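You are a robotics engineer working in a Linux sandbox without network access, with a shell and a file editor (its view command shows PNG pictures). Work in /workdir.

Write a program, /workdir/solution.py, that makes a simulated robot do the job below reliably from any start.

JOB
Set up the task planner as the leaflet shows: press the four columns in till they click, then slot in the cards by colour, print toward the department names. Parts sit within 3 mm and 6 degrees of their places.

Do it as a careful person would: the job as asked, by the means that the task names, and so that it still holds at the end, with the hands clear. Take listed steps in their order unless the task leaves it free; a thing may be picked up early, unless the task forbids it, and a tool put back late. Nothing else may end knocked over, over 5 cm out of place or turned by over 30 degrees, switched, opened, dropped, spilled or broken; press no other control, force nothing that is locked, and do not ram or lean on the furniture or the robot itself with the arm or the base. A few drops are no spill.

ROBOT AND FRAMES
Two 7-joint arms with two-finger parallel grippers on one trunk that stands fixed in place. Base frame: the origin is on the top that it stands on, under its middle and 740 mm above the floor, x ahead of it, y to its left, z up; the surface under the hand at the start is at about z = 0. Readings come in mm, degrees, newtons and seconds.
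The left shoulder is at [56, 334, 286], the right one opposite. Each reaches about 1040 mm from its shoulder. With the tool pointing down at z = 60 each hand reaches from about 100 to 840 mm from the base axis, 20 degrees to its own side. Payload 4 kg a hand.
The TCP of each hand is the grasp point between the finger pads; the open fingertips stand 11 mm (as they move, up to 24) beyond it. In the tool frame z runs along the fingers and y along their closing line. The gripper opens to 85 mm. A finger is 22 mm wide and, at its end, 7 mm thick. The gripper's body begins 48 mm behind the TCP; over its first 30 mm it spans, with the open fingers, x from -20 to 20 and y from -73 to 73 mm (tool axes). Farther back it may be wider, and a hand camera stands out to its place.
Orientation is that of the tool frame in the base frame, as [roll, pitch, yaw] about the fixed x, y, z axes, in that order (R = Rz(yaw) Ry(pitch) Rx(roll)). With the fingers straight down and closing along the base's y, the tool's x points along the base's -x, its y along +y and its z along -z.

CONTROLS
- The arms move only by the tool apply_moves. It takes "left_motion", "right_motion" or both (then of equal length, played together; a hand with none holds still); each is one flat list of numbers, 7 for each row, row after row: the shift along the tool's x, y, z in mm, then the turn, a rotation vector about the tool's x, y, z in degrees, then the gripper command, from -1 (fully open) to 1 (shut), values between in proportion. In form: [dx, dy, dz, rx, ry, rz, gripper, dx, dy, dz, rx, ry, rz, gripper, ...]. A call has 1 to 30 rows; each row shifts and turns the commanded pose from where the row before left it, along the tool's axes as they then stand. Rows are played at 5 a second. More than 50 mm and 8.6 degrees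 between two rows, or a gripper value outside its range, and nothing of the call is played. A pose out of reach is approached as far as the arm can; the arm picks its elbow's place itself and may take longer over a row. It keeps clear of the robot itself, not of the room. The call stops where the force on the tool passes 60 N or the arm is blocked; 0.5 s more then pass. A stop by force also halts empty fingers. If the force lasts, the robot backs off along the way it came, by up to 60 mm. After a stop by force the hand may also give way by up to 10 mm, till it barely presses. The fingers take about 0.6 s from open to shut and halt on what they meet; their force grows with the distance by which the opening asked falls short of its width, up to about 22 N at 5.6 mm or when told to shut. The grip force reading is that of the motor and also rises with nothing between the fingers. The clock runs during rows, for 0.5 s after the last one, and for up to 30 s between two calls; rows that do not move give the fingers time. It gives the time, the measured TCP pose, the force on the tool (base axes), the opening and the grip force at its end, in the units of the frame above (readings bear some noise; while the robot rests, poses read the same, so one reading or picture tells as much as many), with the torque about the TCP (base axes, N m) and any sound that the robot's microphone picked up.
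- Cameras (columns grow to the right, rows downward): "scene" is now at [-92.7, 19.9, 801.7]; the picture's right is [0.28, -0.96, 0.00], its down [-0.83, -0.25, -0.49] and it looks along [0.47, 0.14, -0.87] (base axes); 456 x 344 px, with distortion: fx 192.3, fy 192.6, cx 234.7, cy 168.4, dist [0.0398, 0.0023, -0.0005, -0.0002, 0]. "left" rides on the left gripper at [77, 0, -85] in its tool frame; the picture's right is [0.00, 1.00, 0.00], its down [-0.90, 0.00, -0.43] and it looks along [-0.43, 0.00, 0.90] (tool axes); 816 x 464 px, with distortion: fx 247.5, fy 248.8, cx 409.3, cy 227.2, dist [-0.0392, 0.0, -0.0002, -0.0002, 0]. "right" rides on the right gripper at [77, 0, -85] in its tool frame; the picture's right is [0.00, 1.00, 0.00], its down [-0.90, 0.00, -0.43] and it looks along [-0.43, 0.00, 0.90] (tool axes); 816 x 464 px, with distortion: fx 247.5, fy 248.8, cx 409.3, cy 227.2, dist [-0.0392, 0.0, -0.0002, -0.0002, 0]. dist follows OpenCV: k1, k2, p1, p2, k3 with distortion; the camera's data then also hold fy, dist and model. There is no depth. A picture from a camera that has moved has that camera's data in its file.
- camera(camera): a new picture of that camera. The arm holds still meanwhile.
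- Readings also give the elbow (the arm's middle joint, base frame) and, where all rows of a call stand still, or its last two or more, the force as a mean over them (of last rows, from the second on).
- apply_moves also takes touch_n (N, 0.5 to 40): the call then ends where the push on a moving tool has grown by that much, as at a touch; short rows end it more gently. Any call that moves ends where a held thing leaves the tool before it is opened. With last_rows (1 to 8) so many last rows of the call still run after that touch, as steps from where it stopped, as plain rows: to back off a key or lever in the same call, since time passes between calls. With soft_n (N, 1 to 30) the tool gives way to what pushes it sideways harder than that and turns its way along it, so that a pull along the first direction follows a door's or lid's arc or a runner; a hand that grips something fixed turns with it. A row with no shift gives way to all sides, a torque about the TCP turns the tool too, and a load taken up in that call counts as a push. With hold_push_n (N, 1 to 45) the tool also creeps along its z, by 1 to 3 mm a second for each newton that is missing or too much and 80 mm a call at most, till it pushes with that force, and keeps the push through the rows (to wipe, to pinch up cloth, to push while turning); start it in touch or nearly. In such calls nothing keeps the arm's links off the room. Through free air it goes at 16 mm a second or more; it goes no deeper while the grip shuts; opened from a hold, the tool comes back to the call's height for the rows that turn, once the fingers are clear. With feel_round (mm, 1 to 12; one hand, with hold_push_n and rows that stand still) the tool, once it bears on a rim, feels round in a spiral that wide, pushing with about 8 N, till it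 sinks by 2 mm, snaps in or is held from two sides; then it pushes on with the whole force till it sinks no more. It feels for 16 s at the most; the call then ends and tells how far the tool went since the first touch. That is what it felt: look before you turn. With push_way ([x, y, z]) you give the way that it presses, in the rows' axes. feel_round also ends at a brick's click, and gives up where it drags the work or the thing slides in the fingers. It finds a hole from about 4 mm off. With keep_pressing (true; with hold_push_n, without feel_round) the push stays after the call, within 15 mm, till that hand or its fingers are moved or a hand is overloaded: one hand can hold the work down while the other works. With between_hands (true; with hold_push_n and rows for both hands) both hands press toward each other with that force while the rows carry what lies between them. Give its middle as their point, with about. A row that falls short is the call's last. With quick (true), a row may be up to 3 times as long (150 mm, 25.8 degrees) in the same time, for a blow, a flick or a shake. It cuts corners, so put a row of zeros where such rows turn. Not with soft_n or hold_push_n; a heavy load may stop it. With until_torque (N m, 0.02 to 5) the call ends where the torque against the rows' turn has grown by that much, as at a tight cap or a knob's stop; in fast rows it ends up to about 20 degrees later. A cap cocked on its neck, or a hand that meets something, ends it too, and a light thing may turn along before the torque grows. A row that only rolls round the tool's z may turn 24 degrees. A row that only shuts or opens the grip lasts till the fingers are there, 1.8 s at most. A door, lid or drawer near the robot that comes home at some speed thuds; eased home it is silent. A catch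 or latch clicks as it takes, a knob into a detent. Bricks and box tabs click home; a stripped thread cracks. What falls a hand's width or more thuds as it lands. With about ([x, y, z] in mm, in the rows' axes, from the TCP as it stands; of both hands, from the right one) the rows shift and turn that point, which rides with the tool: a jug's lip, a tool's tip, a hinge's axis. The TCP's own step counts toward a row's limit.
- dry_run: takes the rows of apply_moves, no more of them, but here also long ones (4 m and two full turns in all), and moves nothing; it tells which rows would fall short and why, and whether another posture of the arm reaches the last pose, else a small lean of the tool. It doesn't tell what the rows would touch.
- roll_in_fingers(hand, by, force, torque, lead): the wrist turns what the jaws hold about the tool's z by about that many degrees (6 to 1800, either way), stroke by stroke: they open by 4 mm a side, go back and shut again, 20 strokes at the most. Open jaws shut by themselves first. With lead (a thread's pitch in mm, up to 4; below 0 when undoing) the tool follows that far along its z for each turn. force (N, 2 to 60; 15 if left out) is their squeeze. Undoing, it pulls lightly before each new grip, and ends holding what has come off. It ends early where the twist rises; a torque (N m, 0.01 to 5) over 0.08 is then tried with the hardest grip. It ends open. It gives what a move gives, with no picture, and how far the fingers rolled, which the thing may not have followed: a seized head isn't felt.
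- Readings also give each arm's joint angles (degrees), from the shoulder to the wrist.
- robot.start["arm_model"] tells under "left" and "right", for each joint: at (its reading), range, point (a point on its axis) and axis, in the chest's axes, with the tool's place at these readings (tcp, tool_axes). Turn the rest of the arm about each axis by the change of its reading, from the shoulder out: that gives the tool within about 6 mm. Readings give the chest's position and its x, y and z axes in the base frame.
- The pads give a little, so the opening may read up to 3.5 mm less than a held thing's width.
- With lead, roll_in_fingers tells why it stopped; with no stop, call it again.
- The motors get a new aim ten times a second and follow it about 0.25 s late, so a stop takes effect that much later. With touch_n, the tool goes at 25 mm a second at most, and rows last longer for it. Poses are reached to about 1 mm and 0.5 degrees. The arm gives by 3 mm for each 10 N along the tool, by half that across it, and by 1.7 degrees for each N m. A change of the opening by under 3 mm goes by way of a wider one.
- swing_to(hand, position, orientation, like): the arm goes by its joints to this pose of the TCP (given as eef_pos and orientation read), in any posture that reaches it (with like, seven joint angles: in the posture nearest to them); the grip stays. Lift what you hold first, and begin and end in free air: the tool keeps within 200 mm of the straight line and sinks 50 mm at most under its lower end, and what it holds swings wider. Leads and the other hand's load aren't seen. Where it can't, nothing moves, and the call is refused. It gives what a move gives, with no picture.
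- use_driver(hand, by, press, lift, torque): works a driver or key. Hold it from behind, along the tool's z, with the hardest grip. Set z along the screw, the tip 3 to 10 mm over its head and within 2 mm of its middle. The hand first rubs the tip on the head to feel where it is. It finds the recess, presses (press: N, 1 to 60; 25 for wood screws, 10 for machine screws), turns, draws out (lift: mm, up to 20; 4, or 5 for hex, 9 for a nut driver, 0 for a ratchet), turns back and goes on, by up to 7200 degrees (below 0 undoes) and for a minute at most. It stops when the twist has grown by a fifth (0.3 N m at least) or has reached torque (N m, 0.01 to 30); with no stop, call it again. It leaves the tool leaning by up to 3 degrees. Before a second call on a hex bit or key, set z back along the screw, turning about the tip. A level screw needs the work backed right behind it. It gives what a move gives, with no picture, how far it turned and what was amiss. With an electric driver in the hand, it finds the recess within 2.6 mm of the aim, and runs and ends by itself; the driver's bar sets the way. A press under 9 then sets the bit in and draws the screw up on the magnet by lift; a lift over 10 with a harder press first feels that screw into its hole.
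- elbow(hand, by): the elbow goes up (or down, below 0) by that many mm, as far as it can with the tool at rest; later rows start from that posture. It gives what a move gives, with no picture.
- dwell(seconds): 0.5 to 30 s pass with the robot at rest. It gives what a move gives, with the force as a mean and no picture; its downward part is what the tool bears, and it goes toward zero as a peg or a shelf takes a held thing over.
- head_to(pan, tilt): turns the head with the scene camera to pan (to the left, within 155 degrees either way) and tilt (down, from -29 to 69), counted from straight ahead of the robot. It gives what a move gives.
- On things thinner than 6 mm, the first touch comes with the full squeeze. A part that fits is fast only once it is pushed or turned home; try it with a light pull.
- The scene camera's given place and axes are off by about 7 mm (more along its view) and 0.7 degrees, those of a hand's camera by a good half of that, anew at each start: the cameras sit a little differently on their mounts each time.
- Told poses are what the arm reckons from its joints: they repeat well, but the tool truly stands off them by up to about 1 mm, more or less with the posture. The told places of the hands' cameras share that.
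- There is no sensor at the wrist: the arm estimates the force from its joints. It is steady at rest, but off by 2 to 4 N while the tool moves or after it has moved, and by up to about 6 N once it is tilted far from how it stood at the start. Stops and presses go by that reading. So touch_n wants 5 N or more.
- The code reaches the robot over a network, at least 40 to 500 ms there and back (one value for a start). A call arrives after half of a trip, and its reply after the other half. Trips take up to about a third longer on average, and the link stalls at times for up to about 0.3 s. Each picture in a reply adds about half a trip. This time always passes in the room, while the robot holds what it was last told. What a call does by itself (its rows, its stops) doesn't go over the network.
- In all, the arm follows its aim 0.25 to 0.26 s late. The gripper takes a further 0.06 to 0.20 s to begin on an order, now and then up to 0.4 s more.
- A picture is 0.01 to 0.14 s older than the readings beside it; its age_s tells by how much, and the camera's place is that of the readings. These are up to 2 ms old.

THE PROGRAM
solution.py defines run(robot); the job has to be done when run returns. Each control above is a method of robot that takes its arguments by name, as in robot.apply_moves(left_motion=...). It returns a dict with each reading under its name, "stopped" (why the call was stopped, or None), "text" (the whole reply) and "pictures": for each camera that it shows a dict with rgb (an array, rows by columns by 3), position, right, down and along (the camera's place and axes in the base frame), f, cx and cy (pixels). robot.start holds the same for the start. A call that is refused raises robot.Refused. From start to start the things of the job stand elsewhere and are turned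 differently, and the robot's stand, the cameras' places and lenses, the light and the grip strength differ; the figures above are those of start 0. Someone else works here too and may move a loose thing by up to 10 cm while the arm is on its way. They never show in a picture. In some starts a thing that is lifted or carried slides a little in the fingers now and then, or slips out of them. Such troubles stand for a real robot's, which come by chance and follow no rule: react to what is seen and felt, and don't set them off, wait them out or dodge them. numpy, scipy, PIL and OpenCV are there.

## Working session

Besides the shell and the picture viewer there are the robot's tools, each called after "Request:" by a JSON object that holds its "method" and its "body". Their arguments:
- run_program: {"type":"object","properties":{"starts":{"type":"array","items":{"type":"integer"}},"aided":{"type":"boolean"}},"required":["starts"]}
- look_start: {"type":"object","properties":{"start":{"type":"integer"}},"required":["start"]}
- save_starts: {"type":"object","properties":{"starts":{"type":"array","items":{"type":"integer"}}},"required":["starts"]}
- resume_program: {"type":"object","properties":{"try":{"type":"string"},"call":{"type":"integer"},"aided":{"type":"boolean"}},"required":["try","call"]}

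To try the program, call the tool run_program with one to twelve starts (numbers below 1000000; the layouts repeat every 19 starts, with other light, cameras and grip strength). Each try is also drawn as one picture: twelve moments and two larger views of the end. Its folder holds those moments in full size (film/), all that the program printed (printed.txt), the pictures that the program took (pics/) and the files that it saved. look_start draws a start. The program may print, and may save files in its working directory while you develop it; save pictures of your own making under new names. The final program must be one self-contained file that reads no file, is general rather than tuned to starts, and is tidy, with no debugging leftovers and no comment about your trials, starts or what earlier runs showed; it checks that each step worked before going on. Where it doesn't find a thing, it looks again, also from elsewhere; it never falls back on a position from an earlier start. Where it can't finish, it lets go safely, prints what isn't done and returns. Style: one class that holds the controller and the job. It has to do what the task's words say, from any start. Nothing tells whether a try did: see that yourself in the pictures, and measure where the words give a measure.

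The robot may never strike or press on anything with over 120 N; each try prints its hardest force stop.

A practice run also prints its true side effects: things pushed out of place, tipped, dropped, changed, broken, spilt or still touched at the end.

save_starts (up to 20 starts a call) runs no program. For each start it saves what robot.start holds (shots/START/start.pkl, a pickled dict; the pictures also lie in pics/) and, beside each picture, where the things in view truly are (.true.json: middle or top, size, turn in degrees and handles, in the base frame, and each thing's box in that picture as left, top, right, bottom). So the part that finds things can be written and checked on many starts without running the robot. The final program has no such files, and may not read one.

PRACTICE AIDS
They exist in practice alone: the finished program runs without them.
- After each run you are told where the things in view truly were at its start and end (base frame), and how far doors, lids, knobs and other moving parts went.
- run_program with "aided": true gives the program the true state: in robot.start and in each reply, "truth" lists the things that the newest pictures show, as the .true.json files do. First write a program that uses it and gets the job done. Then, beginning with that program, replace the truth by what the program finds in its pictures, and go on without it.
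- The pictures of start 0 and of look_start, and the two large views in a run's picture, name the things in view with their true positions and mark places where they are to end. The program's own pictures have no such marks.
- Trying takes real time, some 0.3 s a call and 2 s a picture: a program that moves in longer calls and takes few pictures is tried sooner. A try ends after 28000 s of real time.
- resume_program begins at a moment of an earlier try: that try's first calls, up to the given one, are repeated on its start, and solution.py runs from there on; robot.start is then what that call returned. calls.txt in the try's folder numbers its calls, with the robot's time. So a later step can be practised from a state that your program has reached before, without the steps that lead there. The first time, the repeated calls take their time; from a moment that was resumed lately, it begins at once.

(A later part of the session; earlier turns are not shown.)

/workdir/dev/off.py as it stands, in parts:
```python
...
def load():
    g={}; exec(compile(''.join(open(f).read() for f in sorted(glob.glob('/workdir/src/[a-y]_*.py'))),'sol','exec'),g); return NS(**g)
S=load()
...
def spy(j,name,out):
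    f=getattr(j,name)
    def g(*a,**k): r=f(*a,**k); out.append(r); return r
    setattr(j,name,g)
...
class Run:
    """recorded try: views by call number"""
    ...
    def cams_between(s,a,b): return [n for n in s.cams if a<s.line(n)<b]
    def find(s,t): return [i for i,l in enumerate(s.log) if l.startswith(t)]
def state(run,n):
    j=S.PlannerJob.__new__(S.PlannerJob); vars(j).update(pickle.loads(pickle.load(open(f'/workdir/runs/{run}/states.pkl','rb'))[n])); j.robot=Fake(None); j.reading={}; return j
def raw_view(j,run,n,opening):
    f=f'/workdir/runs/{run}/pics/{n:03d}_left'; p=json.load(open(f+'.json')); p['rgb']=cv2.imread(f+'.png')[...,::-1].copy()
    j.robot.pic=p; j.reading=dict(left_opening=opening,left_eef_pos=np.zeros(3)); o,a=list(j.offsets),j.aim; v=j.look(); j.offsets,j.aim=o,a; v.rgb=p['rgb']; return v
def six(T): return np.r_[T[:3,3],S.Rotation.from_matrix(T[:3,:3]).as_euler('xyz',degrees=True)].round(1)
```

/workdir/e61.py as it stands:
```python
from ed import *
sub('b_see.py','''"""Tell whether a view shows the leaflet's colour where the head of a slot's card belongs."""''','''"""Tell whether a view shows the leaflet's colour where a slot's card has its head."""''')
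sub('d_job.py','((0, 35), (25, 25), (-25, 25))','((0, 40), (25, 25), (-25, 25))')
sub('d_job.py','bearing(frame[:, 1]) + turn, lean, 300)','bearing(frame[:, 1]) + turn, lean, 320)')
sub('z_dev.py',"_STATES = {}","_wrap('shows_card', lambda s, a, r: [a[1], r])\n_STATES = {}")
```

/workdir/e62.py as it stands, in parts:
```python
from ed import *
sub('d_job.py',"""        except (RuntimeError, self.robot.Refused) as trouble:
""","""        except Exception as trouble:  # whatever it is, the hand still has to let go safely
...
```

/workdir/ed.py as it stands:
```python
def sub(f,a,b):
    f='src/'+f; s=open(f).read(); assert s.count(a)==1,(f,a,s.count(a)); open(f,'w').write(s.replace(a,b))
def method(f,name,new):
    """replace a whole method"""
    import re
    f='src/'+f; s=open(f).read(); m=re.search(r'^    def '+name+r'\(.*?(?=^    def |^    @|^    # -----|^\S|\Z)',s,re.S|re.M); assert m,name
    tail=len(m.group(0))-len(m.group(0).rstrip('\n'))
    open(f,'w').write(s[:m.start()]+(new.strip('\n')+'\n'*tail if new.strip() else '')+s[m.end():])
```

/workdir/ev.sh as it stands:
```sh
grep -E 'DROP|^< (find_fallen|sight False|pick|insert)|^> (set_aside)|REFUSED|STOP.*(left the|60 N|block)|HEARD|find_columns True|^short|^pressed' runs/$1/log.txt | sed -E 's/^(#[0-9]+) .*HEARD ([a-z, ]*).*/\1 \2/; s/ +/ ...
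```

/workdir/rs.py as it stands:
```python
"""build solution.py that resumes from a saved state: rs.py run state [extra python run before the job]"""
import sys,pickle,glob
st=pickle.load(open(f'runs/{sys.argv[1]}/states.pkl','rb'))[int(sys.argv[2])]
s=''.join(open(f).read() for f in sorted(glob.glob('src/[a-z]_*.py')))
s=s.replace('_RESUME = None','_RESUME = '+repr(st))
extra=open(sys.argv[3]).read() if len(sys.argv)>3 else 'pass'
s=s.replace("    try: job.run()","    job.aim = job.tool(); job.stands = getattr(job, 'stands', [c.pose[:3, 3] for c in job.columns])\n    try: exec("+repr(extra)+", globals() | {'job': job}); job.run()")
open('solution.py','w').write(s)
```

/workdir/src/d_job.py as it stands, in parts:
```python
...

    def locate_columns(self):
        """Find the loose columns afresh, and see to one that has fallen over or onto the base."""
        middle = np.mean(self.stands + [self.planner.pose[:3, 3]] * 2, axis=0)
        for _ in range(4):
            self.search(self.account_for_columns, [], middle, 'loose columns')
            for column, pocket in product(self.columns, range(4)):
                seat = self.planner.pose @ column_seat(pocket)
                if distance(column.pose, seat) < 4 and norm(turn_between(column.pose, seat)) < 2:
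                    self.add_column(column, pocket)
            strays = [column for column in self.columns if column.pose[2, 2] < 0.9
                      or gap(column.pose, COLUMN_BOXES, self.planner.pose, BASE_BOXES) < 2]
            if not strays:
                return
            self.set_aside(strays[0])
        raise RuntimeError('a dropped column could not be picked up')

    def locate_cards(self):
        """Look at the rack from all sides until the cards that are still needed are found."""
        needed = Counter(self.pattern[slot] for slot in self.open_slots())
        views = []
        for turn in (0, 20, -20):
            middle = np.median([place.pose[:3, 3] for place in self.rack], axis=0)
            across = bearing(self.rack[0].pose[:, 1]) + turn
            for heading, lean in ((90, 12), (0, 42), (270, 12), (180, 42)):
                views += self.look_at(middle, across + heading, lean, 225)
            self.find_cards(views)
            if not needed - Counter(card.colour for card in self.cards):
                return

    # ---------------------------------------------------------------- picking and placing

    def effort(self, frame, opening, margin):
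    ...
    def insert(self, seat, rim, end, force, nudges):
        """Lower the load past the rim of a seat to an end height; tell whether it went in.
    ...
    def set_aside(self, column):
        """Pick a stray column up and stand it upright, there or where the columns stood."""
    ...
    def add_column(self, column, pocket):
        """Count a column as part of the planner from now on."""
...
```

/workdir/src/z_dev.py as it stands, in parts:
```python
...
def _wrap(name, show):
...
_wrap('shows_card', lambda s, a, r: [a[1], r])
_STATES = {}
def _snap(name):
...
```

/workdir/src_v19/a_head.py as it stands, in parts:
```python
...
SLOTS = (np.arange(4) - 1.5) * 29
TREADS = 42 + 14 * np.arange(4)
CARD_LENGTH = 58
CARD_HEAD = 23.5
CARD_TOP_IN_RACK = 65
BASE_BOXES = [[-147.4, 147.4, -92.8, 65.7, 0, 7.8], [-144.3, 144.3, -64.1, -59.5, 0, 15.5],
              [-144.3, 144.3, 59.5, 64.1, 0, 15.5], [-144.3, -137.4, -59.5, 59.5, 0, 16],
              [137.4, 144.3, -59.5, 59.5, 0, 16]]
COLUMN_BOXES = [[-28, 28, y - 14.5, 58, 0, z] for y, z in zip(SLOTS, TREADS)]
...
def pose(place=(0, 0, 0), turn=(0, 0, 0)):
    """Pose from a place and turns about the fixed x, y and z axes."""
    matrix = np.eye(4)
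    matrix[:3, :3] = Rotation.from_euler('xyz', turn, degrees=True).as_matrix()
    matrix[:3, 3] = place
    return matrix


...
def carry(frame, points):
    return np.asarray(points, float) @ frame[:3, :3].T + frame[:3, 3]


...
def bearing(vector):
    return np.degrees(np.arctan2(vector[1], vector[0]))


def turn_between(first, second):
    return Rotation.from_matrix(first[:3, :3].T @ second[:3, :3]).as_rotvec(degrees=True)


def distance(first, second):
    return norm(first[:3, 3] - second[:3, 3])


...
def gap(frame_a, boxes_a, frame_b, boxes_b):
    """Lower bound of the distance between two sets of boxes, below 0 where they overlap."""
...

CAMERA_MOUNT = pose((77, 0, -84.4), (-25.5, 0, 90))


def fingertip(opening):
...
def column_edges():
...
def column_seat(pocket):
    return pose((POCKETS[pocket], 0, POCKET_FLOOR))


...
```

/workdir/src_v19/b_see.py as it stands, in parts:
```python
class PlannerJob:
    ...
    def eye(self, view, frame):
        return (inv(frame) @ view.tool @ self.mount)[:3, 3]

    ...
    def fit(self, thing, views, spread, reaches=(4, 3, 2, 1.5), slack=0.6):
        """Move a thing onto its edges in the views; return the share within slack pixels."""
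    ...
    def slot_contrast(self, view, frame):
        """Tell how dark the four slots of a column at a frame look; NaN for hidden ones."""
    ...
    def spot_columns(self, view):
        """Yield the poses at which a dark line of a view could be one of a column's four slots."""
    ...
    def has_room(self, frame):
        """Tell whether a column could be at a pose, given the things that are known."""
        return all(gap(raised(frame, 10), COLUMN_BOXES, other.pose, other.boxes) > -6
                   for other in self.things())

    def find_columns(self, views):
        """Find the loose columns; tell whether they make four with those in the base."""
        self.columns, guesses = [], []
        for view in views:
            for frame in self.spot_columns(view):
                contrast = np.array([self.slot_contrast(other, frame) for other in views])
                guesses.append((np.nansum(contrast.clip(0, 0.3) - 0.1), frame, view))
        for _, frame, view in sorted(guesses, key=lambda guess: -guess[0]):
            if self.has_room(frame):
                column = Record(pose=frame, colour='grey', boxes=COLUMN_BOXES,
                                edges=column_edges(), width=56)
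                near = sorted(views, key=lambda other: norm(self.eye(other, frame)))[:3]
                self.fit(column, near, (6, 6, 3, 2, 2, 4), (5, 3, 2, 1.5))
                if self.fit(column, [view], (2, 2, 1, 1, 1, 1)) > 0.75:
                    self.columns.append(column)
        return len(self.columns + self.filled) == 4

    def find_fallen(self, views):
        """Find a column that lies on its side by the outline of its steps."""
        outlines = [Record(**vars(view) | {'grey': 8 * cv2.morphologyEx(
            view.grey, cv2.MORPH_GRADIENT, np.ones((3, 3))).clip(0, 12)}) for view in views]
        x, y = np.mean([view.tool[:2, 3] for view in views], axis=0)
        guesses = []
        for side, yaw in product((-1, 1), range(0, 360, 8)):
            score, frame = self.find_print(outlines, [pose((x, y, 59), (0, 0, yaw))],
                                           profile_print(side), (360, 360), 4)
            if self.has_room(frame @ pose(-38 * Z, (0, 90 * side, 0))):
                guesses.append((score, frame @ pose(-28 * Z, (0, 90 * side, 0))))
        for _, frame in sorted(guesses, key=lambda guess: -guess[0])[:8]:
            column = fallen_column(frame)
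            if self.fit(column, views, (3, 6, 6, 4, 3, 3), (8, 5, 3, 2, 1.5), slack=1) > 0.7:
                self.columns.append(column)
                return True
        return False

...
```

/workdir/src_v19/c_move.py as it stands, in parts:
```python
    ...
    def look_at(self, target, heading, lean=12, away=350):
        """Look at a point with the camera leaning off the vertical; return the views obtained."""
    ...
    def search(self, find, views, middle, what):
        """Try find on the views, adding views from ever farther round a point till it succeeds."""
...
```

```bash
cd /workdir && cat > e63.py <<'EOF'
from ed import *
method('b_see.py','find_columns','''    def fit_column(self, frame, view, views):
        """Fit a column that is guessed from a view; return its share in that view and itself."""
        column = Record(pose=frame, colour='grey', boxes=COLUMN_BOXES, edges=column_edges(),
                        width=56)
        near = sorted(views, key=lambda other: norm(self.eye(other, frame)))[:3]
        for _ in range(2):
            self.fit(column, near, (6, 6, 3, 3, 4, 4), (5, 3, 2, 1.5))
        return self.fit(column, [view], (2, 2, 1, 1, 1, 1)), column

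    def find_columns(self, views):
        """Find the loose columns; tell whether they make four with those in the base."""
        self.columns, guesses = [], []
        for view in views:
            for frame in self.spot_columns(view):
                contrast = np.array([self.slot_contrast(other, frame) for other in views])
                guesses.append((np.nansum(contrast.clip(0, 0.3) - 0.1), frame, view))
        for _, frame, view in sorted(guesses, key=lambda guess: -guess[0]):
            if self.has_room(frame):
                share, column = self.fit_column(frame, view, views)
                if share > 0.75:  # lying on the base, it would look much the same one step higher
                    rival, higher = self.fit_column(column.pose @ STEP, view, views)
                    self.columns.append(higher if rival > share else column)
        return len(self.columns + self.filled) == 4
''')
sub('a_head.py',"CAMERA_MOUNT = pose((77, 0, -84.4), (-25.5, 0, 90))\n","CAMERA_MOUNT = pose((77, 0, -84.4), (-25.5, 0, 90))\nSTEP = pose((0, SLOTS[1] - SLOTS[0], TREADS[1] - TREADS[0]))\n")
EOF
python3 e63.py && cat > t64.py <<'EOF'
import sys; sys.path.insert(0,'dev')
from off import *
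j=state('030_start206',126)
R='029_start206'; P=j.planner.pose; M=j.mount
rounds=[[raw_view(j,R,n,o) for n in ns] for ns,o in (((185,189,192,195,199),0),((224,228,231),74),((256,259,262),74),((287,290,293),74))]
close=[raw_view(j,R,n,74) for n in (204,206)]
rng=np.random.default_rng(0); out=[]; spy(j,'fit_column',out)
for k in range(3):
    j.mount=M@S.pose(rng.normal(0,.15,3),rng.normal(0,.04,3))
    for vs in rounds:
        for n in range(1,len(vs)+1):
            out.clear()
            if j.find_columns(vs[:n]): break
        c=j.columns[0]; a=six(S.inv(P)@c.pose)
        print(k,n,a,[round(float(s),2) for s,_ in out],'sight',[round(float(j.fit(c,[v],(6,6,3,3,3,4),(7,4,3,2),.8)),2) for v in close],six(S.inv(P)@c.pose))
EOF
python3 t64.py; cat > t65.py <<'EOF'
"""find_columns on recorded surveys: share of the right pose against the one a step higher"""
import sys; sys.path.insert(0,'dev')
from off import *
for name in [os.path.basename(d) for p in sys.argv[1:] for d in sorted(glob.glob(f'runs/{p}_*'))]:
    r=Run(name); j=r.j; out=[]; spy(j,'fit_column',out)
    V=[r.view(n) for n in r.cams[:10]]; t0=time.time(); res=j.find_columns(V); t0=time.time()-t0
    ref=[l for l in r.log if l.startswith('< find_columns True')][0]; ref=[np.array(x.split(),float) for x in re.findall(r'\[([^\]]*)\]',ref)]
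    d=[min((np.linalg.norm(m[:3,3]),np.linalg.norm(S.turn_between(np.eye(4),m))) for m in (np.linalg.inv(S.pose(p[:3],p[3:]))@c.pose for p in ref)) for c in j.columns]
    print(name[4:],res,'%.0fs'%t0,' '.join('%.0f'%(100*s) for s,_ in out),np.round(np.max(d,0),1),flush=True)
EOF
python3 t65.py 027 028 025
```

```text
0 1 [-119.6   -4.4    4.8   -1.4    2.5    3.9] [0.87, 0.72] sight [0.94, 0.92] [-123.1   -0.9   13.1   -0.2   11.1    1.9]
0 3 [-123.2   -0.4   13.2   -0.1   11.1    1.8] [0.97, 0.69] sight [0.95, 0.93] [-123.1   -0.9   13.2   -0.1   11.1    1.9]
0 3 [-123.    -0.4   13.1    0.1   11.1    1.8] [0.93, 0.69] sight [0.95, 0.92] [-123.1   -0.9   13.2   -0.1   11.1    1.9]
0 3 [-123.    -0.7   13.    -0.    11.1    1.7] [0.99, 0.69] sight [0.95, 0.92] [-123.1   -0.9   13.1   -0.1   11.1    1.9]
1 1 [-119.2   -4.6    4.8   -1.5    2.5    3.9] [0.87, 0.71] sight [0.94, 0.92] [-123.3   -1.1   13.5   -0.2   11.1    2. ]
1 3 [-123.2    0.2   14.     0.1   11.1    1.7] [0.98, 0.7] sight [0.95, 0.91] [-123.3   -1.1   13.5   -0.2   11.1    2. ]
1 3 [-122.9    0.1   13.9    0.3   11.     1.8] [0.93, 0.72] sight [0.95, 0.92] [-123.3   -1.1   13.5   -0.1   11.1    2. ]
1 3 [-123.    -0.2   13.7    0.1   11.1    1.7] [0.99, 0.71] sight [0.95, 0.92] [-123.3   -1.1   13.5   -0.2   11.1    2. ]
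2 1 [-119.8   -4.9    4.8   -1.5    2.5    3.9] [0.88, 0.71] sight [0.94, 0.93] [-123.    -0.6   13.4   -0.1   11.1    2. ]
2 3 [-122.8   -0.2   13.5    0.    11.1    1.8] [0.97, 0.69] sight [0.95, 0.93] [-123.1   -0.5   13.4   -0.1   11.1    2. ]
2 3 [-122.5   -0.3   13.3    0.1   11.1    1.8] [0.94, 0.68] sight [0.95, 0.92] [-123.    -0.5   13.4   -0.1   11.1    2. ]
2 3 [-122.5   -0.6   13.2    0.    11.1    1.8] [0.98, 0.69] sight [0.95, 0.93] [-123.1   -0.5   13.4   -0.1   11.1    2. ]
start110 False 8s 96 74 39 47 47 62 52 45 62 45 62 47 59 62 32 43 44 44 95 92 37 54 53 33 34 57 57 40 57 52 94 75 53 43 43 47 40 39 50 50 55 55 55 55 56 56 47 47 34 36 [0.2 0.1]
start111 True 7s 43 36 43 44 44 47 48 98 72 46 47 47 62 53 99 73 46 48 100 77 45 97 71 59 57 58 56 57 60 57 59 57 57 57 61 62 57 57 42 58 49 49 62 37 31 [0.4 0.5]
start112 True 8s 48 48 99 77 98 80 38 40 36 39 53 40 43 50 47 48 99 71 48 100 71 44 46 32 55 59 60 57 59 60 57 59 55 60 55 49 61 48 59 48 60 49 32 36 27 28 [0.2 0.2]
start113 True 8s 96 72 53 54 56 49 46 44 55 43 48 100 77 32 49 50 96 75 53 52 46 44 97 68 34 24 56 52 57 57 50 53 54 48 55 53 52 57 51 57 54 52 57 43 57 53 44 24 24 [1.5 1.1]
start114 True 7s 100 90 46 35 38 49 32 33 33 32 96 75 45 25 97 66 45 39 39 99 69 57 57 67 57 68 57 66 40 61 44 61 68 68 41 46 65 41 63 62 59 64 69 36 27 22 31 37 39 [1.3 0.2]
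start115 True 7s 44 54 53 55 51 96 73 42 38 33 92 75 40 34 41 36 52 39 33 54 40 95 73 41 53 54 98 72 41 65 54 65 48 57 53 64 54 64 56 60 60 50 50 64 64 64 64 64 [0.4 0.4]
start116 True 5s 44 43 100 77 97 67 26 30 97 74 34 24 98 74 22 54 53 53 51 54 49 52 54 53 52 43 54 53 54 54 54 32 50 49 40 27 26 [0.4 0.2]
start117 True 9s 100 76 55 40 40 91 71 96 77 45 45 46 51 34 41 34 31 44 44 40 35 38 97 95 38 43 42 41 35 38 41 47 46 52 35 43 32 52 35 43 53 43 52 53 56 53 28 46 36 53 28 46 36 53 43 43 31 40 [1.5 1.5]
start118 False 11s 38 39 56 58 38 57 59 59 60 41 53 54 57 59 99 74 46 61 56 45 32 56 33 45 47 54 64 58 52 48 57 57 47 41 55 50 56 53 46 51 52 56 60 61 48 48 48 56 40 55 45 42 40 46 52 44 98 71 57 38 41 54 47 42 36 35 [0.9 0.4]
start124 False 9s 54 54 55 55 54 54 56 56 54 52 44 44 44 99 76 56 50 50 51 51 53 54 53 58 51 53 47 99 67 46 45 44 95 78 32 50 62 59 61 62 48 49 50 48 48 53 38 40 44 [0.6 0.2]
start138 True 8s 97 75 49 51 49 46 51 40 43 50 50 43 45 38 42 41 37 33 37 31 38 98 73 44 47 43 51 31 98 74 98 72 54 34 41 46 42 50 46 50 56 63 63 60 62 56 63 56 55 56 56 [1.3 0.5]
start139 False 9s 59 68 67 63 51 51 99 77 91 66 67 68 67 95 75 43 42 40 42 49 42 40 45 43 28 52 50 48 30 62 66 61 66 62 64 64 62 66 62 65 64 66 68 64 62 64 62 65 64 68 45 67 68 67 29 64 35 38 [0.7 0.3]
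start140 True 5s 98 73 96 78 55 55 57 55 49 59 95 72 99 76 42 29 42 40 28 29 46 45 62 54 47 68 47 47 62 53 61 55 50 62 56 61 55 62 56 48 48 [0.3 0.1]
start141 True 5s 49 46 45 22 36 29 30 45 36 36 97 76 51 43 40 98 71 96 86 98 74 52 51 49 54 51 54 49 54 51 56 51 52 45 43 51 55 56 43 44 28 23 [0.4 0.4]
start142 True 6s 46 54 54 42 42 46 49 46 44 49 44 99 69 42 98 77 45 41 40 43 99 75 98 71 52 51 56 55 55 49 55 42 55 50 49 44 55 48 55 39 41 28 [0.3 0.3]
start100 True 8s 99 74 48 50 51 52 51 50 39 34 48 38 48 55 62 61 49 53 43 41 35 40 34 33 42 43 96 71 43 47 52 42 37 46 33 44 97 74 48 45 54 92 71 53 56 56 55 55 54 55 54 55 54 51 [0.5 0.5]
start101 True 9s 99 71 97 71 50 62 62 62 61 50 51 34 64 30 51 70 70 69 43 96 73 99 73 53 58 59 65 57 64 55 56 59 58 61 64 59 59 66 60 65 63 58 65 59 27 45 48 49 67 23 42 59 49 45 47 34 24 [0.3 0.2]
start102 True 7s 93 68 98 78 53 48 52 45 47 50 99 75 97 70 41 41 37 37 25 24 62 59 52 61 51 61 51 60 54 62 54 62 54 61 54 44 45 50 45 49 59 [4.2 3.6]
start103 True 7s 51 53 48 44 47 51 99 75 45 44 45 98 72 100 90 45 95 74 19 62 57 61 56 57 61 58 62 61 57 61 59 61 43 48 57 43 62 47 57 37 46 46 [0.5 0.2]
start104 True 7s 48 49 26 28 42 49 55 49 70 71 71 68 96 71 97 76 43 37 26 24 42 28 41 42 45 33 98 75 34 35 37 98 70 50 58 54 57 49 58 46 49 50 51 57 56 58 49 56 57 50 51 49 [0.3 0.2]
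start105 False 7s 66 61 60 66 62 47 62 62 47 45 48 45 98 76 53 54 54 48 48 48 43 42 54 43 42 54 54 98 68 54 46 45 44 95 73 46 44 48 45 47 52 52 53 51 55 56 57 48 48 34 38 41 [0.6 0.2]
start106 True 8s 97 72 40 38 37 99 76 99 74 61 53 47 47 42 44 47 62 39 58 100 75 41 39 52 41 66 66 59 61 59 62 59 61 61 59 61 59 61 64 61 59 59 44 43 54 55 41 43 24 [0.5 0.4]
start107 True 5s 98 75 45 42 27 26 44 100 75 97 74 52 53 99 72 56 52 57 56 58 47 56 39 47 48 59 41 46 56 25 48 48 50 26 50 26 42 34 35 32 [0.5 0.4]
start108 True 9s 42 42 100 80 44 51 34 50 21 46 22 49 36 38 55 43 94 64 99 74 43 37 36 42 45 34 55 44 35 56 57 38 38 99 73 38 43 45 48 54 56 38 38 55 41 36 54 53 52 53 39 37 47 56 34 41 22 25 [0.7 0.2]
start109 True 8s 99 76 42 42 51 99 74 49 43 59 58 100 74 45 50 42 52 43 32 28 41 32 57 60 55 61 57 61 52 51 56 50 56 61 56 61 52 52 59 52 51 51 40 96 67 45 28 44 49 43 [1.1 0.8]
```

```bash
cd /workdir && for s in 027_start110 027_start118 027_start124 025_start105; do grep -c "find_columns False" runs/$s/log.txt; done; cat > e64.py <<'EOF'
from ed import *
sub('b_see.py','''                share, column = self.fit_column(frame, view, views)
                if share > 0.75:  # lying on the base, it would look much the same one step higher
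                    rival, higher = self.fit_column(column.pose @ STEP, view, views)
                    self.columns.append(higher if rival > share else column)
''','''                share, column = self.fit_column(frame, view, views)
                if share > 0.6 and self.on_base(column):  # it may truly lie a whole step higher
                    rival = self.fit_column(column.pose @ STEP, view, views)
                    share, column = max((share, column), rival, key=lambda fit: fit[0])
                if share > 0.8:
                    self.columns.append(column)
''')
sub('b_see.py','''    def fit_column(self''','''    def on_base(self, column):
        return gap(column.pose, COLUMN_BOXES, self.planner.pose, BASE_BOXES) < 2

    def fit_column(self''')
sub('d_job.py','''            strays = [column for column in self.columns if column.pose[2, 2] < 0.9
                      or gap(column.pose, COLUMN_BOXES, self.planner.pose, BASE_BOXES) < 2]
''','''            strays = [column for column in self.columns
                      if column.pose[2, 2] < 0.9 or self.on_base(column)]
''')
EOF
python3 e64.py && python3 t64.py | cut -c1-90 | head -4; sed -i "s/' '.join('%.0f'%(100\*s) for s,_ in out)/sorted(round(100*s) for s,_ in out)[-6:]/" t65.py; python3 t65.py 027 028 025
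```

```text
2
3
4
11
0 1 [-119.6   -4.4    4.8   -1.4    2.5    3.9] [0.87, 0.72] sight [0.94, 0.92] [-123.1   
0 3 [-123.2   -0.4   13.2   -0.1   11.1    1.8] [0.97, 0.69] sight [0.95, 0.93] [-123.1   
0 3 [-123.    -0.4   13.1    0.1   11.1    1.8] [0.93, 0.69] sight [0.95, 0.92] [-123.1   
0 3 [-123.    -0.7   13.    -0.    11.1    1.7] [0.99, 0.69] sight [0.95, 0.92] [-123.1   
start110 False 7s [62, 62, 62, 94, 95, 96] [0.2 0.1]
start111 True 7s [62, 62, 97, 98, 99, 100] [0.4 0.5]
start112 True 6s [60, 61, 98, 99, 99, 100] [0.2 0.2]
start113 True 5s [57, 57, 96, 96, 97, 100] [1.5 1.1]
start114 True 5s [68, 69, 96, 97, 99, 100] [1.3 0.2]
start115 True 4s [65, 65, 92, 95, 96, 98] [0.4 0.4]
start116 True 4s [54, 54, 97, 97, 98, 100] [0.4 0.2]
start117 True 5s [55, 56, 91, 96, 97, 100] [1.5 1.5]
start118 False 6s [60, 61, 61, 64, 98, 99] [0.9 0.4]
start124 False 6s [61, 62, 62, 95, 99, 99] [0.6 0.2]
start138 True 5s [63, 63, 97, 98, 98, 98] [1.3 0.5]
start139 False 6s [68, 68, 68, 91, 95, 99] [0.7 0.3]
start140 True 4s [62, 68, 95, 96, 98, 99] [0.3 0.1]
start141 True 5s [56, 56, 96, 97, 98, 98] [0.4 0.4]
start142 True 4s [55, 56, 98, 98, 99, 99] [0.3 0.3]
start100 True 5s [61, 62, 92, 96, 97, 99] [0.5 0.5]
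start101 True 6s [70, 70, 96, 97, 99, 99] [0.3 0.2]
start102 True 6s [62, 62, 93, 97, 98, 99] [4.2 3.6]
start103 True 5s [62, 62, 95, 98, 99, 100] [0.5 0.2]
start104 True 6s [71, 71, 96, 97, 98, 98] [0.3 0.2]
start105 False 8s [62, 66, 66, 95, 98, 98] [0.6 0.2]
start106 True 5s [66, 66, 97, 99, 99, 100] [0.5 0.4]
start107 True 6s [58, 59, 97, 98, 99, 100] [0.5 0.4]
start108 True 7s [56, 57, 94, 99, 99, 100] [0.7 0.2]
start109 True 7s [61, 61, 96, 99, 99, 100] [1.1 0.8]
```

```bash
cd /workdir && for d in runs/025_* runs/027_* runs/028_* runs/030_*; do printf "%s:" ${d##*start}; grep "^< find_columns" $d/log.txt | awk '{if($3=="False")n++; else {printf "%d,",n; n=0}}'; printf " "; done; echo; for f in x2.py x3.py x4.py; do echo "--- $f"; cat $f; done
```

```text
100:0, 101:0, 102:0, 103:0, 104:0,0, 105:4,7, 106:0, 107:0, 108:0,3, 109:0, 110:2, 111:0, 112:0, 113:0, 114:0, 115:0, 116:0, 117:0, 118:3, 124:4, 138:0, 139:1, 140:0, 141:0, 142:0, 206:0, 208:0,4,4,4, 
--- x2.py
PlannerJob.open_slots = lambda self: []
_ins = PlannerJob.insert; _n = [0]
_rng = np.random.default_rng(int(job.reading['t'] * 10))
def _drop(self, seat, *a):
    _n[0] += 1
    if _n[0] % 2 == 0 or _n[0] > 8: return _ins(self, seat, *a)
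    src, dst = self.load.thing.pose[:3, 3], (self.planner.pose @ seat)[:3, 3]
    self.rise()
    for _ in range(1500):
        p = src + _rng.uniform(0, .8) * (dst - src) + np.r_[_rng.normal(0, 45, 2), 0]; p[2] = 70
        up = pose(p, (0, 0, _rng.uniform(0, 360)))
        goal = up @ pose(turn=(0, _rng.choice([-65, 65]), 0)) @ inv(self.load.in_hand)
        if self.clearance([(raised(up, -62), [[-70, 70, -65, 65, 0, 80]])]) > 3 and self.effort(goal, 60, 10) < 15 and self.travel(goal): break
    else:
        _log('NO DROP'); _n[0] += 1; return _ins(self, seat, *a)
    _log('DROP', goal @ self.load.in_hand); self.load = None; self.set_fingers(80); self.rise(); self.set_fingers(0)
    return False
PlannerJob.insert = _drop
--- x3.py
PlannerJob.open_slots = lambda self: []
_set = PlannerJob.set_column
_rng = np.random.default_rng(int(job.reading['t'] * 10))
def _lay(self):
    for c in list(self.columns) * 2:
        self.columns = [o for o in self.columns if o is not c]
        side = _rng.choice([-1, 1]); thing = fallen_column(c.pose); spots = []
        while len(spots) < 8:
            p = c.pose[:3, 3] + _rng.uniform(0, .8) * (self.planner.pose[:3, 3] - c.pose[:3, 3]) + np.r_[_rng.normal(0, 45, 2), 0]; p[2] = 36
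            s = pose(p, (0, 90 * side, _rng.uniform(0, 360)))
            if self.clearance([(s, COLUMN_BOXES)]) > 7.5 and p[0] > 130: spots.append(s)
        done = False
        for s, (_, t, g) in zip(spots, self.plan([thing], inv(self.planner.pose) @ np.array(spots), fallen_grasps(Record(pose=spots[0])), 8)):
            if t and self.take(thing, g): thing.pose = s; self.put_back(); _log('DROP', s); done = True
        self.columns.append(c)
        if done: break
    self.rise(); self.set_fingers(0); self.locate_columns(); _set(self)
PlannerJob.set_column = _lay
--- x4.py
PlannerJob.open_slots = lambda self: []
_ins = PlannerJob.insert; _n = [0]
_rng = np.random.default_rng(int(job.reading['t'] * 10))
def _drop(self, seat, *a):
    _n[0] += 1
    if _n[0] % 2 == 0 or _n[0] > 8: return _ins(self, seat, *a)
    goal = self.over(seat @ pose((_rng.uniform(-7, 7), _rng.uniform(-12, 12), 0), (0, 0, _rng.uniform(-6, 6))), 0)
    goal = self.perch(goal, TRAVEL_HEIGHT); self.travel(goal)
    _log('DROP', inv(self.planner.pose @ seat) @ goal @ self.load.in_hand); self.load = None; self.set_fingers(62); self.set_fingers(0)
    return False
PlannerJob.insert = _drop
```

```bash
cd /workdir && sed -i 's/_rng.uniform(-7, 7), _rng.uniform(-12, 12), 0), (0, 0, _rng.uniform(-6, 6))/_rng.uniform(-14, 14), _rng.uniform(-8, 8), 0), (0, 0, _rng.uniform(-5, 5))/' x4.py && echo "PlannerJob.inspect_cards = lambda self: None" >> x4.py && for r in 030_start206 028_start138 028_start139 028_start141; do grep -m1 STATE runs/$r/log.txt; done; python3 rs.py 030_start206 50 x4.py
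```

```text
STATE 50
STATE 50
STATE 53
STATE 50
```

Request:
{"method": "resume_program", "body": {"try": "030_start206", "call": 50}}

```text
start 206: the program ran to its end; ended at 902 s after 307 calls; force stops 0; side effects: none; picture: runs/033_start206/film.png
truly, at the start (base frame, mm): planner base middle [331.0, 114.0, 8.0], turned -8.0 degrees; red planner card middle [299.0, -176.0, 36.0], turned -88.0 degrees; yellow planner card middle [235.0, -248.0, 36.0], turned -88.0 degrees; blue planner card middle [363.0, -105.0, 36.0], turned -88.0 degrees; green planner card middle [268.0, -247.0, 36.0], turned -88.0 degrees; red planner card middle [231.0, -108.0, 36.0], turned -88.0 degrees; red planner card middle [332.0, -175.0, 36.0], turned -88.0 degrees; green planner card middle [367.0, -244.0, 36.0], turned -88.0 degrees; yellow planner card middle [264.0, -107.0, 36.0], turned -88.0 degrees; yellow planner card middle [301.0, -246.0, 36.0], turned -88.0 degrees; blue planner card middle [233.0, -178.0, 36.0], turned -88.0 degrees; green planner card middle [365.0, -175.0, 36.0], turned -88.0 degrees; green planner card middle [297.0, -106.0, 36.0], turned -88.0 degrees; blue planner card middle [334.0, -245.0, 36.0], turned -88.0 degrees; yellow planner card middle [266.0, -177.0, 36.0], turned -88.0 degrees; red planner card middle [330.0, -105.0, 36.0], turned -88.0 degrees
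truly, at the end (base frame, mm): planner base middle [331.0, 114.0, 8.0], turned -8.0 degrees; red planner card middle [299.0, -176.0, 36.0], turned -88.0 degrees; yellow planner card middle [235.0, -248.0, 36.0], turned -88.0 degrees; blue planner card middle [363.0, -105.0, 36.0], turned -88.0 degrees; green planner card middle [268.0, -247.0, 36.0], turned -88.0 degrees; red planner card middle [231.0, -108.0, 36.0], turned -88.0 degrees; red planner card middle [332.0, -175.0, 36.0], turned -88.0 degrees; green planner card middle [367.0, -244.0, 36.0], turned -88.0 degrees; yellow planner card middle [264.0, -107.0, 36.0], turned -88.0 degrees; yellow planner card middle [301.0, -246.0, 36.0], turned -88.0 degrees; blue planner card middle [233.0, -178.0, 36.0], turned -88.0 degrees; green planner card middle [365.0, -175.0, 36.0], turned -88.0 degrees; green planner card middle [297.0, -106.0, 36.0], turned -88.0 degrees; blue planner card middle [334.0, -245.0, 36.0], turned -88.0 degrees; yellow planner card middle [266.0, -177.0, 36.0], turned -88.0 degrees; red planner card middle [330.0, -105.0, 36.0], turned -88.0 degrees
Stopped: a dropped column could not be picked up
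Not done: no column in pocket 1; no column in pocket 4; no cards slotted in
real 581 cpu 43 MB 163 sim 901.5 calls 307 {'snap': 3, 'pop': 1, 'thud': 3, 'pick False': 6, 'short': 2, 'locate_': 6, 'press_at': 1}
```

```bash
cd /workdir && sh ev.sh 033_start206 | cut -c1-1500; grep -n "pick False" runs/033_start206/log.txt | head -2; awk '/^DROP/{n++} n==3' runs/033_start206/log.txt | sed 's/  */ /g' | grep -A32 -m1 "set_aside" | cut -c1-210
```

```text
< pick True;
DROP [ 0.3 2.9 127. -0. 0. -2.7];#16 thud ;< find_columns True [409.2 362.2 6.3 0.2 0.2 -94.6] [246.5 477.9 7.4 0.1 -0.3 170.5] [ 446.6 530.5 4.1 0.1 -7.2 -107.8] [366.9 126. 16.1 0.3 -0. -10.6];> set_aside;< pick True;< find_columns True [265.8 373. 6. -0.3 0.1 -90. ] [ 447.1 530.3 3.7 0.1 -7.3 -107.9] [409.4 362.8 5.7 -0.1 0.4 -94.7] [246.3 477.8 6.4 0.2 -0.3 170.4];< pick True;#76 snap ;short 0.10 1;< insert True;< pick True;
DROP [ 2. 3.9 126.8 0. 0. -2.6];#94 thud ;< find_fallen False False;< find_columns True [246. 478.7 6.2 -0.1 -0.3 170.3] [ 446.8 530.3 3.9 0.1 -7.2 -107.8] [437.3 118.1 12.6 4. 0.2 -7.5];> set_aside;< pick True;< find_columns True [ 446.5 530.5 4.1 0.1 -7.3 -107.9] [410.1 362.6 7.2 0.5 -0.5 -0.3] [246.2 477.4 7.3 0.4 -0.2 170.4];< pick True;#160 snap ;short 0.00 2;< insert True;#161 pop ;#170 snap ;pressed -1.60 True 2;< pick True;
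DROP [-10. -5.2 126.4 0. 0. -4.4];#186 thud ;< find_columns True [411.1 362.5 6.6 0.4 -0.3 -0.2] [207.2 111.2 4.4 -4. 8.3 -12.9];> set_aside;< pick False;< pick False;< find_columns True [409.8 361.8 6.6 0.1 -0.5 -0.4] [207. 111.3 4.6 -3.9 8.3 -12.9];> set_aside;< pick False;< pick False;< find_columns True [410.4 362.4 6.6 0.2 -0.3 -0.4] [207. 111.1 4.2 -4. 8.3 -12.9];> set_aside;< pick False;< pick False;< find_columns True [410.6 362.1 6.3 0.1 -0.3 -0.2] [215.2 139.8 16.1 -4. 8.6 -12.9];> set_aside;< pick True;
471:< pick False
485:< pick False
> set_aside
#200 apply 1 t 664.80 [346.5 253.3 257.9] F [-1.5 1.8 2.3] o 0.00 
#201 apply 4 t 667.20 [346.5 253.3 257.9] F [-1.5 1.8 2.2] o 74.20 
#202 swing 0 t 673.00 [226.7 141.6 168.4] F [1.5 2.2 1.9] o 74.20 J [ 27 9 -14 128 -7 49 -24] 
#203 apply 2 t 674.40 [226.7 141.6 168.4] F [1.6 2. 1.8] o 74.20 
#204 camera 
 fit grey 0.75 [ 0.7 -1. 0.4 -0.4 -0.4 -0. ]
#205 apply 3 t 676.90 [226.3 141.5 128.4] F [0.8 2.1 1.3] o 74.20 
#206 camera 
 fit grey 0.74 [-0.6 0.6 -0.4 0.5 0.4 0. ]
< sight True
#207 apply 3 t 679.20 [226.3 141.1 123.3] F [-0.1 1.4 1.4] o 73.90 
#208 apply 12 8 t 681.20 [226.3 141.1 113.4] F [-0.1 0.4 3.8] o 74.20 STOP stopped in row 5 (left hand): the force on the tool changed by as much as was asked; the commanded pose now li
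#209 apply 2 t 682.70 [226.8 140.4 128.6] F [-0.9 1.3 -0.1] o 74.20 
< pick False
#210 apply 2 t 684.10 [226.2 140.9 154. ] F [-0.1 -0.3 -0.6] o 74.20 
#211 apply 4 t 685.90 [226. 140.9 153.4] F [-0.2 -0.3 -0.5] o 74.20 
#212 apply 2 t 687.30 [226. 140.9 168.3] F [-0.1 -0.3 -0.4] o 74.20 
#213 camera 
 fit grey 0.76 [ 0. -0.2 0.3 -0.4 -0.1 -0.3]
#214 apply 3 t 689.70 [226.7 141.4 128.1] F [ 0.3 -0.3 0.2] o 74.20 
#215 camera 
 fit grey 0.72 [ 0.2 0.5 -0.2 0.3 -0.1 0.2]
< sight True
#216 apply 3 t 692.10 [225.7 140.8 122.8] F [ 1.6 -0.6 0.8] o 73.90 
#217 apply 2 t 693.40 [227.4 141.6 124.2] F [1.2 0.1 1. ] o 74.20 
#218 apply 12 8 t 695.50 [227.4 142.3 113. ] F [ 1. -0.7 4. ] o 74.20 STOP stopped in row 5 (left hand): the force on the tool changed by as much as was asked; the commanded pose now li
#219 apply 2 t 696.90 [227.6 142. 128.2] F [ 0.7 -0.2 -0.7] o 74.20 
< pick False
#220 apply 2 t 698.30 [226.9 142.3 154.4] F [-1.3 0.1 0.5] o 74.20 
#221 swing 0 t 701.30 [335.2 333.5 258. ] F [-1.5 -0.1 1. ] o 74.20 J [ -4 -1 -3 117 0 64 1] 
#222 apply 2 t 702.70 [335.2 333. 257.6] F [-1.6 0.2 1.2] o 74.20 
#223 camera 
```

```bash
cd /workdir && cat > e65.py <<'EOF'
from ed import *
import re
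s=open('src/b_see.py').read()
a=s.index('    def on_base(self'); b=s.index('    def find_fallen(self')
s=s[:a]+'''    def find_columns(self, views):
        """Find the loose columns; tell whether they make four with those in the base."""
        self.columns, guesses = [], []
        for view in views:
            for frame in self.spot_columns(view):
                contrast = np.array([self.slot_contrast(other, frame) for other in views])
                guesses.append((np.nansum(contrast.clip(0, 0.3) - 0.1), frame, view))
        for _, frame, view in sorted(guesses, key=lambda guess: -guess[0]):
            if self.has_room(frame):
                column = Record(pose=frame, colour='grey', boxes=COLUMN_BOXES,
                                edges=column_edges(), width=56)
                near = sorted(views, key=lambda other: norm(self.eye(other, frame)))[:3]
                self.fit(column, near, (6, 6, 3, 3, 4, 4), (5, 3, 2, 1.5) * 2)
                if self.fit(column, [view], (2, 2, 1, 1, 1, 1)) > 0.78:
                    self.columns.append(column)
        return len(self.columns + self.filled) == 4

'''+s[b:]
s=s.replace("                self.fit(column, near, (6, 6, 3, 3, 4, 4), (5, 3, 2, 1.5) * 2)\n","                for _ in range(2):\n                    self.fit(column, near, (6, 6, 3, 3, 4, 4), (5, 3, 2, 1.5))\n")
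open('src/b_see.py','w').write(s)
sub('a_head.py',"STEP = pose((0, SLOTS[1] - SLOTS[0], TREADS[1] - TREADS[0]))\n","")
sub('a_head.py',"CARD_LENGTH = 58\n","STEP = np.array([0, 29, 14])\nCARD_LENGTH = 58\n")
method('d_job.py','locate_columns','''    def locate_columns(self):
        """Find the loose columns afresh, and see to one that has fallen over or onto the base."""
        middle = np.mean(self.stands + [self.planner.pose[:3, 3]] * 2, axis=0)
        for _ in range(6):
            self.search(self.account_for_columns, [], middle, 'loose columns')
            strays = [column for column in self.columns if column.pose[2, 2] < 0.9
                      or gap(column.pose, COLUMN_BOXES, self.planner.pose, BASE_BOXES) < 2]
            if not strays:
                return
            column = strays[0]
            self.study_stray(column)
            for pocket in range(4):
                seat = self.planner.pose @ column_seat(pocket)
                if distance(column.pose, seat) < 4 and norm(turn_between(column.pose, seat)) < 2:
                    self.add_column(column, pocket)
                    break
            else:
                self.set_aside(column)
        raise RuntimeError('a dropped column could not be picked up')

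    def study_stray(self, column):
        """Fit a stray column to close views: from afar, one step is easily taken for the next."""
        start, fits = column.pose, [(0, column.pose)]
        views = [view for side in (90, -90) for view in self.look_at(
            carry(start, 40 * Z), bearing(start[:, 1]) + side, 20, 220)]
        for steps in (-1, 0, 1) if views else ():
            column.pose = start @ pose(steps * STEP)
            share = self.fit(column, views, (6, 6, 6, 5, 5, 4), (9, 6, 4, 3, 2, 1.5))
            fits.append((share, column.pose))
        column.pose = max(fits, key=lambda fit: fit[0])[1]
''')
sub('z_dev.py',"_STATES = {}","_wrap('study_stray', lambda s, a, r: [inv(s.planner.pose) @ a[0].pose])\n_STATES = {}")
EOF
python3 e65.py && sed -i 's/find_fallen|sight False/study_stray|sight False/; s/|find_columns True//' ev.sh && python3 rs.py 030_start206 50 x4.py; cat > t66.py <<'EOF'
"""does the finder still find the stray columns of recorded drop tests, and after how many views"""
import sys; sys.path.insert(0,'dev')
from off import *
for name in sys.argv[1:]:
    r=Run(name); st=pickle.load(open(r.d+'/states.pkl','rb'))
    for a in r.find('DROP'):
        k=max(int(r.log[i].split()[1]) for i in r.find('STATE') if i<a)
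        j=state(name,k); r.j=j
        s=min(i for i in r.find('> locate_columns') if i>a); e=min([i for i in r.find('< find_columns True') if i>s]+[len(r.log)])
        V=[r.view(n) for n in r.cams_between(s,e)]
        for n in range(1,len(V)+1):
            if j.find_columns(V[:n]): break
        else: n=None
        print(name,len(V),n,[six(S.inv(j.planner.pose)@c.pose) for c in j.columns if S.gap(c.pose,S.COLUMN_BOXES,j.planner.pose,S.BASE_BOXES)<2],flush=True)
EOF
python3 t66.py 033_start206 026_start106
```

```text
033_start206 3 3 [array([35.7,  3.2, 16.1,  0.3, -0. , -2.9])]
033_start206 5 5 [array([106.4,   5.2,  12.5,   4. ,   0.2,   0.2])]
033_start206 3 3 [array([-120.7,  -33.3,    3.7,   -4.1,    8.2,   -5.2])]
026_start106 1 1 [array([-34.5,  14.2,  13.4,   4.5,  -0.7,  -0.5])]
026_start106 1 1 [array([32.2, -0.8, 11.1, -0.3,  7.6, -1.3])]
026_start106 1 1 [array([-36.1,   3.2,  12.6,   4.2,  -0.7,   0.1])]
026_start106 1 1 [array([-112.6,    9.7,   15.9,    0.1,   -0.2,   -2.8])]
```

Request:
{"method": "resume_program", "body": {"try": "030_start206", "call": 50}}

```text
start 206: the program ran to its end; ended at 1135 s after 398 calls; force stops 0; side effects: planner column3 was dropped, not set down; planner column0 was dropped, not set down; planner column2 was dropped, not set down; picture: runs/034_start206/film.png
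truly, at the start (base frame, mm): planner base middle [331.0, 114.0, 8.0], turned -8.0 degrees; red planner card middle [299.0, -176.0, 36.0], turned -88.0 degrees; yellow planner card middle [235.0, -248.0, 36.0], turned -88.0 degrees; blue planner card middle [363.0, -105.0, 36.0], turned -88.0 degrees; green planner card middle [268.0, -247.0, 36.0], turned -88.0 degrees; red planner card middle [231.0, -108.0, 36.0], turned -88.0 degrees; red planner card middle [332.0, -175.0, 36.0], turned -88.0 degrees; green planner card middle [367.0, -244.0, 36.0], turned -88.0 degrees; yellow planner card middle [264.0, -107.0, 36.0], turned -88.0 degrees; yellow planner card middle [301.0, -246.0, 36.0], turned -88.0 degrees; blue planner card middle [233.0, -178.0, 36.0], turned -88.0 degrees; green planner card middle [365.0, -175.0, 36.0], turned -88.0 degrees; green planner card middle [297.0, -106.0, 36.0], turned -88.0 degrees; blue planner card middle [334.0, -245.0, 36.0], turned -88.0 degrees; yellow planner card middle [266.0, -177.0, 36.0], turned -88.0 degrees; red planner card middle [330.0, -105.0, 36.0], turned -88.0 degrees
truly, at the end (base frame, mm): planner base middle [331.0, 114.0, 8.0], turned -8.0 degrees; red planner card middle [299.0, -176.0, 36.0], turned -88.0 degrees; yellow planner card middle [235.0, -248.0, 36.0], turned -88.0 degrees; blue planner card middle [363.0, -105.0, 36.0], turned -88.0 degrees; green planner card middle [268.0, -247.0, 36.0], turned -88.0 degrees; red planner card middle [231.0, -108.0, 36.0], turned -88.0 degrees; red planner card middle [332.0, -175.0, 36.0], turned -88.0 degrees; green planner card middle [367.0, -244.0, 36.0], turned -88.0 degrees; yellow planner card middle [264.0, -107.0, 36.0], turned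 -88.0 degrees; yellow planner card middle [301.0, -246.0, 36.0], turned -88.0 degrees; blue planner card middle [233.0, -178.0, 36.0], turned -88.0 degrees; green planner card middle [365.0, -175.0, 36.0], turned -88.0 degrees; green planner card middle [297.0, -106.0, 36.0], turned -88.0 degrees; blue planner card middle [334.0, -245.0, 36.0], turned -88.0 degrees; yellow planner card middle [266.0, -177.0, 36.0], turned -88.0 degrees; red planner card middle [330.0, -105.0, 36.0], turned -88.0 degrees
Not done: no cards slotted in
real 825 cpu 53 MB 163 sim 1134.5 calls 398 {'snap': 6, 'pop': 2, 'thud': 4, 'left the tool': 1, 'pick False': 1, 'insert False': 1, 'short': 4, 'locate_': 11, 'press_at': 8}
```

```bash
cd /workdir && sh ev.sh 034_start206 | cut -c1-600; grep -B3 "< study_stray" runs/034_start206/log.txt | grep fit | awk '{printf "%s ", $3}'; python3 rs.py 028_start139 53 x4.py
```

```text
< pick True;
DROP [ 0.3 2.9 127. -0. 0. -2.7];#16 thud ;< study_stray [36. 3.1 15.9 -0.1 -0.1 -3. ];> set_aside;< pick True;< pick True;#81 snap ;short 0.20 1;< insert True;< pick True;
DROP [ 2. 3.9 127. 0. 0. -2.6];#98 thud ;< study_stray [107.6 -0.1 8.6 -0.7 0.1 0.4];pressed -1.30 True 1;#141 snap ;pressed -1.80 True 2;< pick True;#161 snap ;short -0.20 3;< insert True;#162 pop ;#171 snap ;pressed -0.70 True 3;< pick True;
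DROP [ -9.9 -5.1 127.2 0. 0. -4.4];#187 thud ;< study_stray [-112.8 -5.8 15.2 -4.6 5.7 -6.3];> set_aside;< pick True;#239 apply 7 t 776.70 [265.7 367.1 112.3] F [-1.2 -1.6 -0.3] o 0.00 STOP stopped in row 7 (left hand): the held thing left the tool; the commanded pose is now the measured one;< pick False;< pick True;< insert False;< pick True;
DROP [ -4.6 8.1 127.3 0. 0. -3.2];#286 thud ;< study_stray [-112.7 7.8 16.1 -0.4 0. -3. ];> set_aside;< pick True;< pick True;short 1.70 3;#353 snap ;short -0.30 4;< insert True;#354 pop ;#364 snap ;pressed -1.40 True 4;pressed -1.20 True 4;pressed -1.10 True 4;pressed -1.00 True 4;pressed -1.10 True 4;
0.73 0.90 0.65 0.83 0.93 0.68 0.50 0.74 0.93 0.37 0.78 0.94 
```

Request:
{"method": "resume_program", "body": {"try": "028_start139", "call": 53}}

```text
start 139: the program ran to its end; ended at 787 s after 297 calls; force stops 0; side effects: none; picture: runs/035_start139/film.png
truly, at the start (base frame, mm): planner base middle [393.0, 106.0, 8.0], turned 89.0 degrees; red planner card middle [289.0, -188.0, 36.0], turned -89.0 degrees; yellow planner card middle [224.0, -260.0, 36.0], turned -89.0 degrees; blue planner card middle [353.0, -117.0, 36.0], turned -89.0 degrees; green planner card middle [257.0, -259.0, 36.0], turned -89.0 degrees; red planner card middle [221.0, -120.0, 36.0], turned -89.0 degrees; red planner card middle [322.0, -187.0, 36.0], turned -89.0 degrees; green planner card middle [356.0, -256.0, 36.0], turned -89.0 degrees; yellow planner card middle [254.0, -119.0, 36.0], turned -89.0 degrees; yellow planner card middle [290.0, -258.0, 36.0], turned -89.0 degrees; blue planner card middle [223.0, -190.0, 36.0], turned -89.0 degrees; green planner card middle [355.0, -186.0, 36.0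], turned -89.0 degrees; green planner card middle [287.0, -118.0, 36.0], turned -89.0 degrees; blue planner card middle [323.0, -257.0, 36.0], turned -89.0 degrees; yellow planner card middle [256.0, -189.0, 36.0], turned -89.0 degrees; red planner card middle [320.0, -117.0, 36.0], turned -89.0 degrees
truly, at the end (base frame, mm): planner base middle [393.0, 106.0, 8.0], turned 89.0 degrees; red planner card middle [289.0, -188.0, 36.0], turned -89.0 degrees; yellow planner card middle [224.0, -260.0, 36.0], turned -89.0 degrees; blue planner card middle [353.0, -117.0, 36.0], turned -89.0 degrees; green planner card middle [257.0, -259.0, 36.0], turned -89.0 degrees; red planner card middle [221.0, -120.0, 36.0], turned -89.0 degrees; red planner card middle [322.0, -187.0, 36.0], turned -89.0 degrees; green planner card middle [356.0, -256.0, 36.0], turned -89.0 degrees; yellow planner card middle [254.0, -119.0, 36.0], turned -89.0 degrees; yellow planner card middle [290.0, -258.0, 36.0], turned -89.0 degrees; blue planner card middle [223.0, -190.0, 36.0], turned -89.0 degrees; green planner card middle [355.0, -186.0, 36.0], turned -89.0 degrees; green planner card middle [287.0, -118.0, 36.0], turned -89.0 degrees; blue planner card middle [323.0, -257.0, 36.0], turned -89.0 degrees; yellow planner card middle [256.0, -189.0, 36.0], turned -89.0 degrees; red planner card middle [320.0, -117.0, 36.0], turned -89.0 degrees
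Not done: no cards slotted in
real 598 cpu 44 MB 157 sim 786.8 calls 297 {'snap': 5, 'pop': 1, 'thud': 3, 'short': 3, 'locate_': 6, 'press_at': 7}
```

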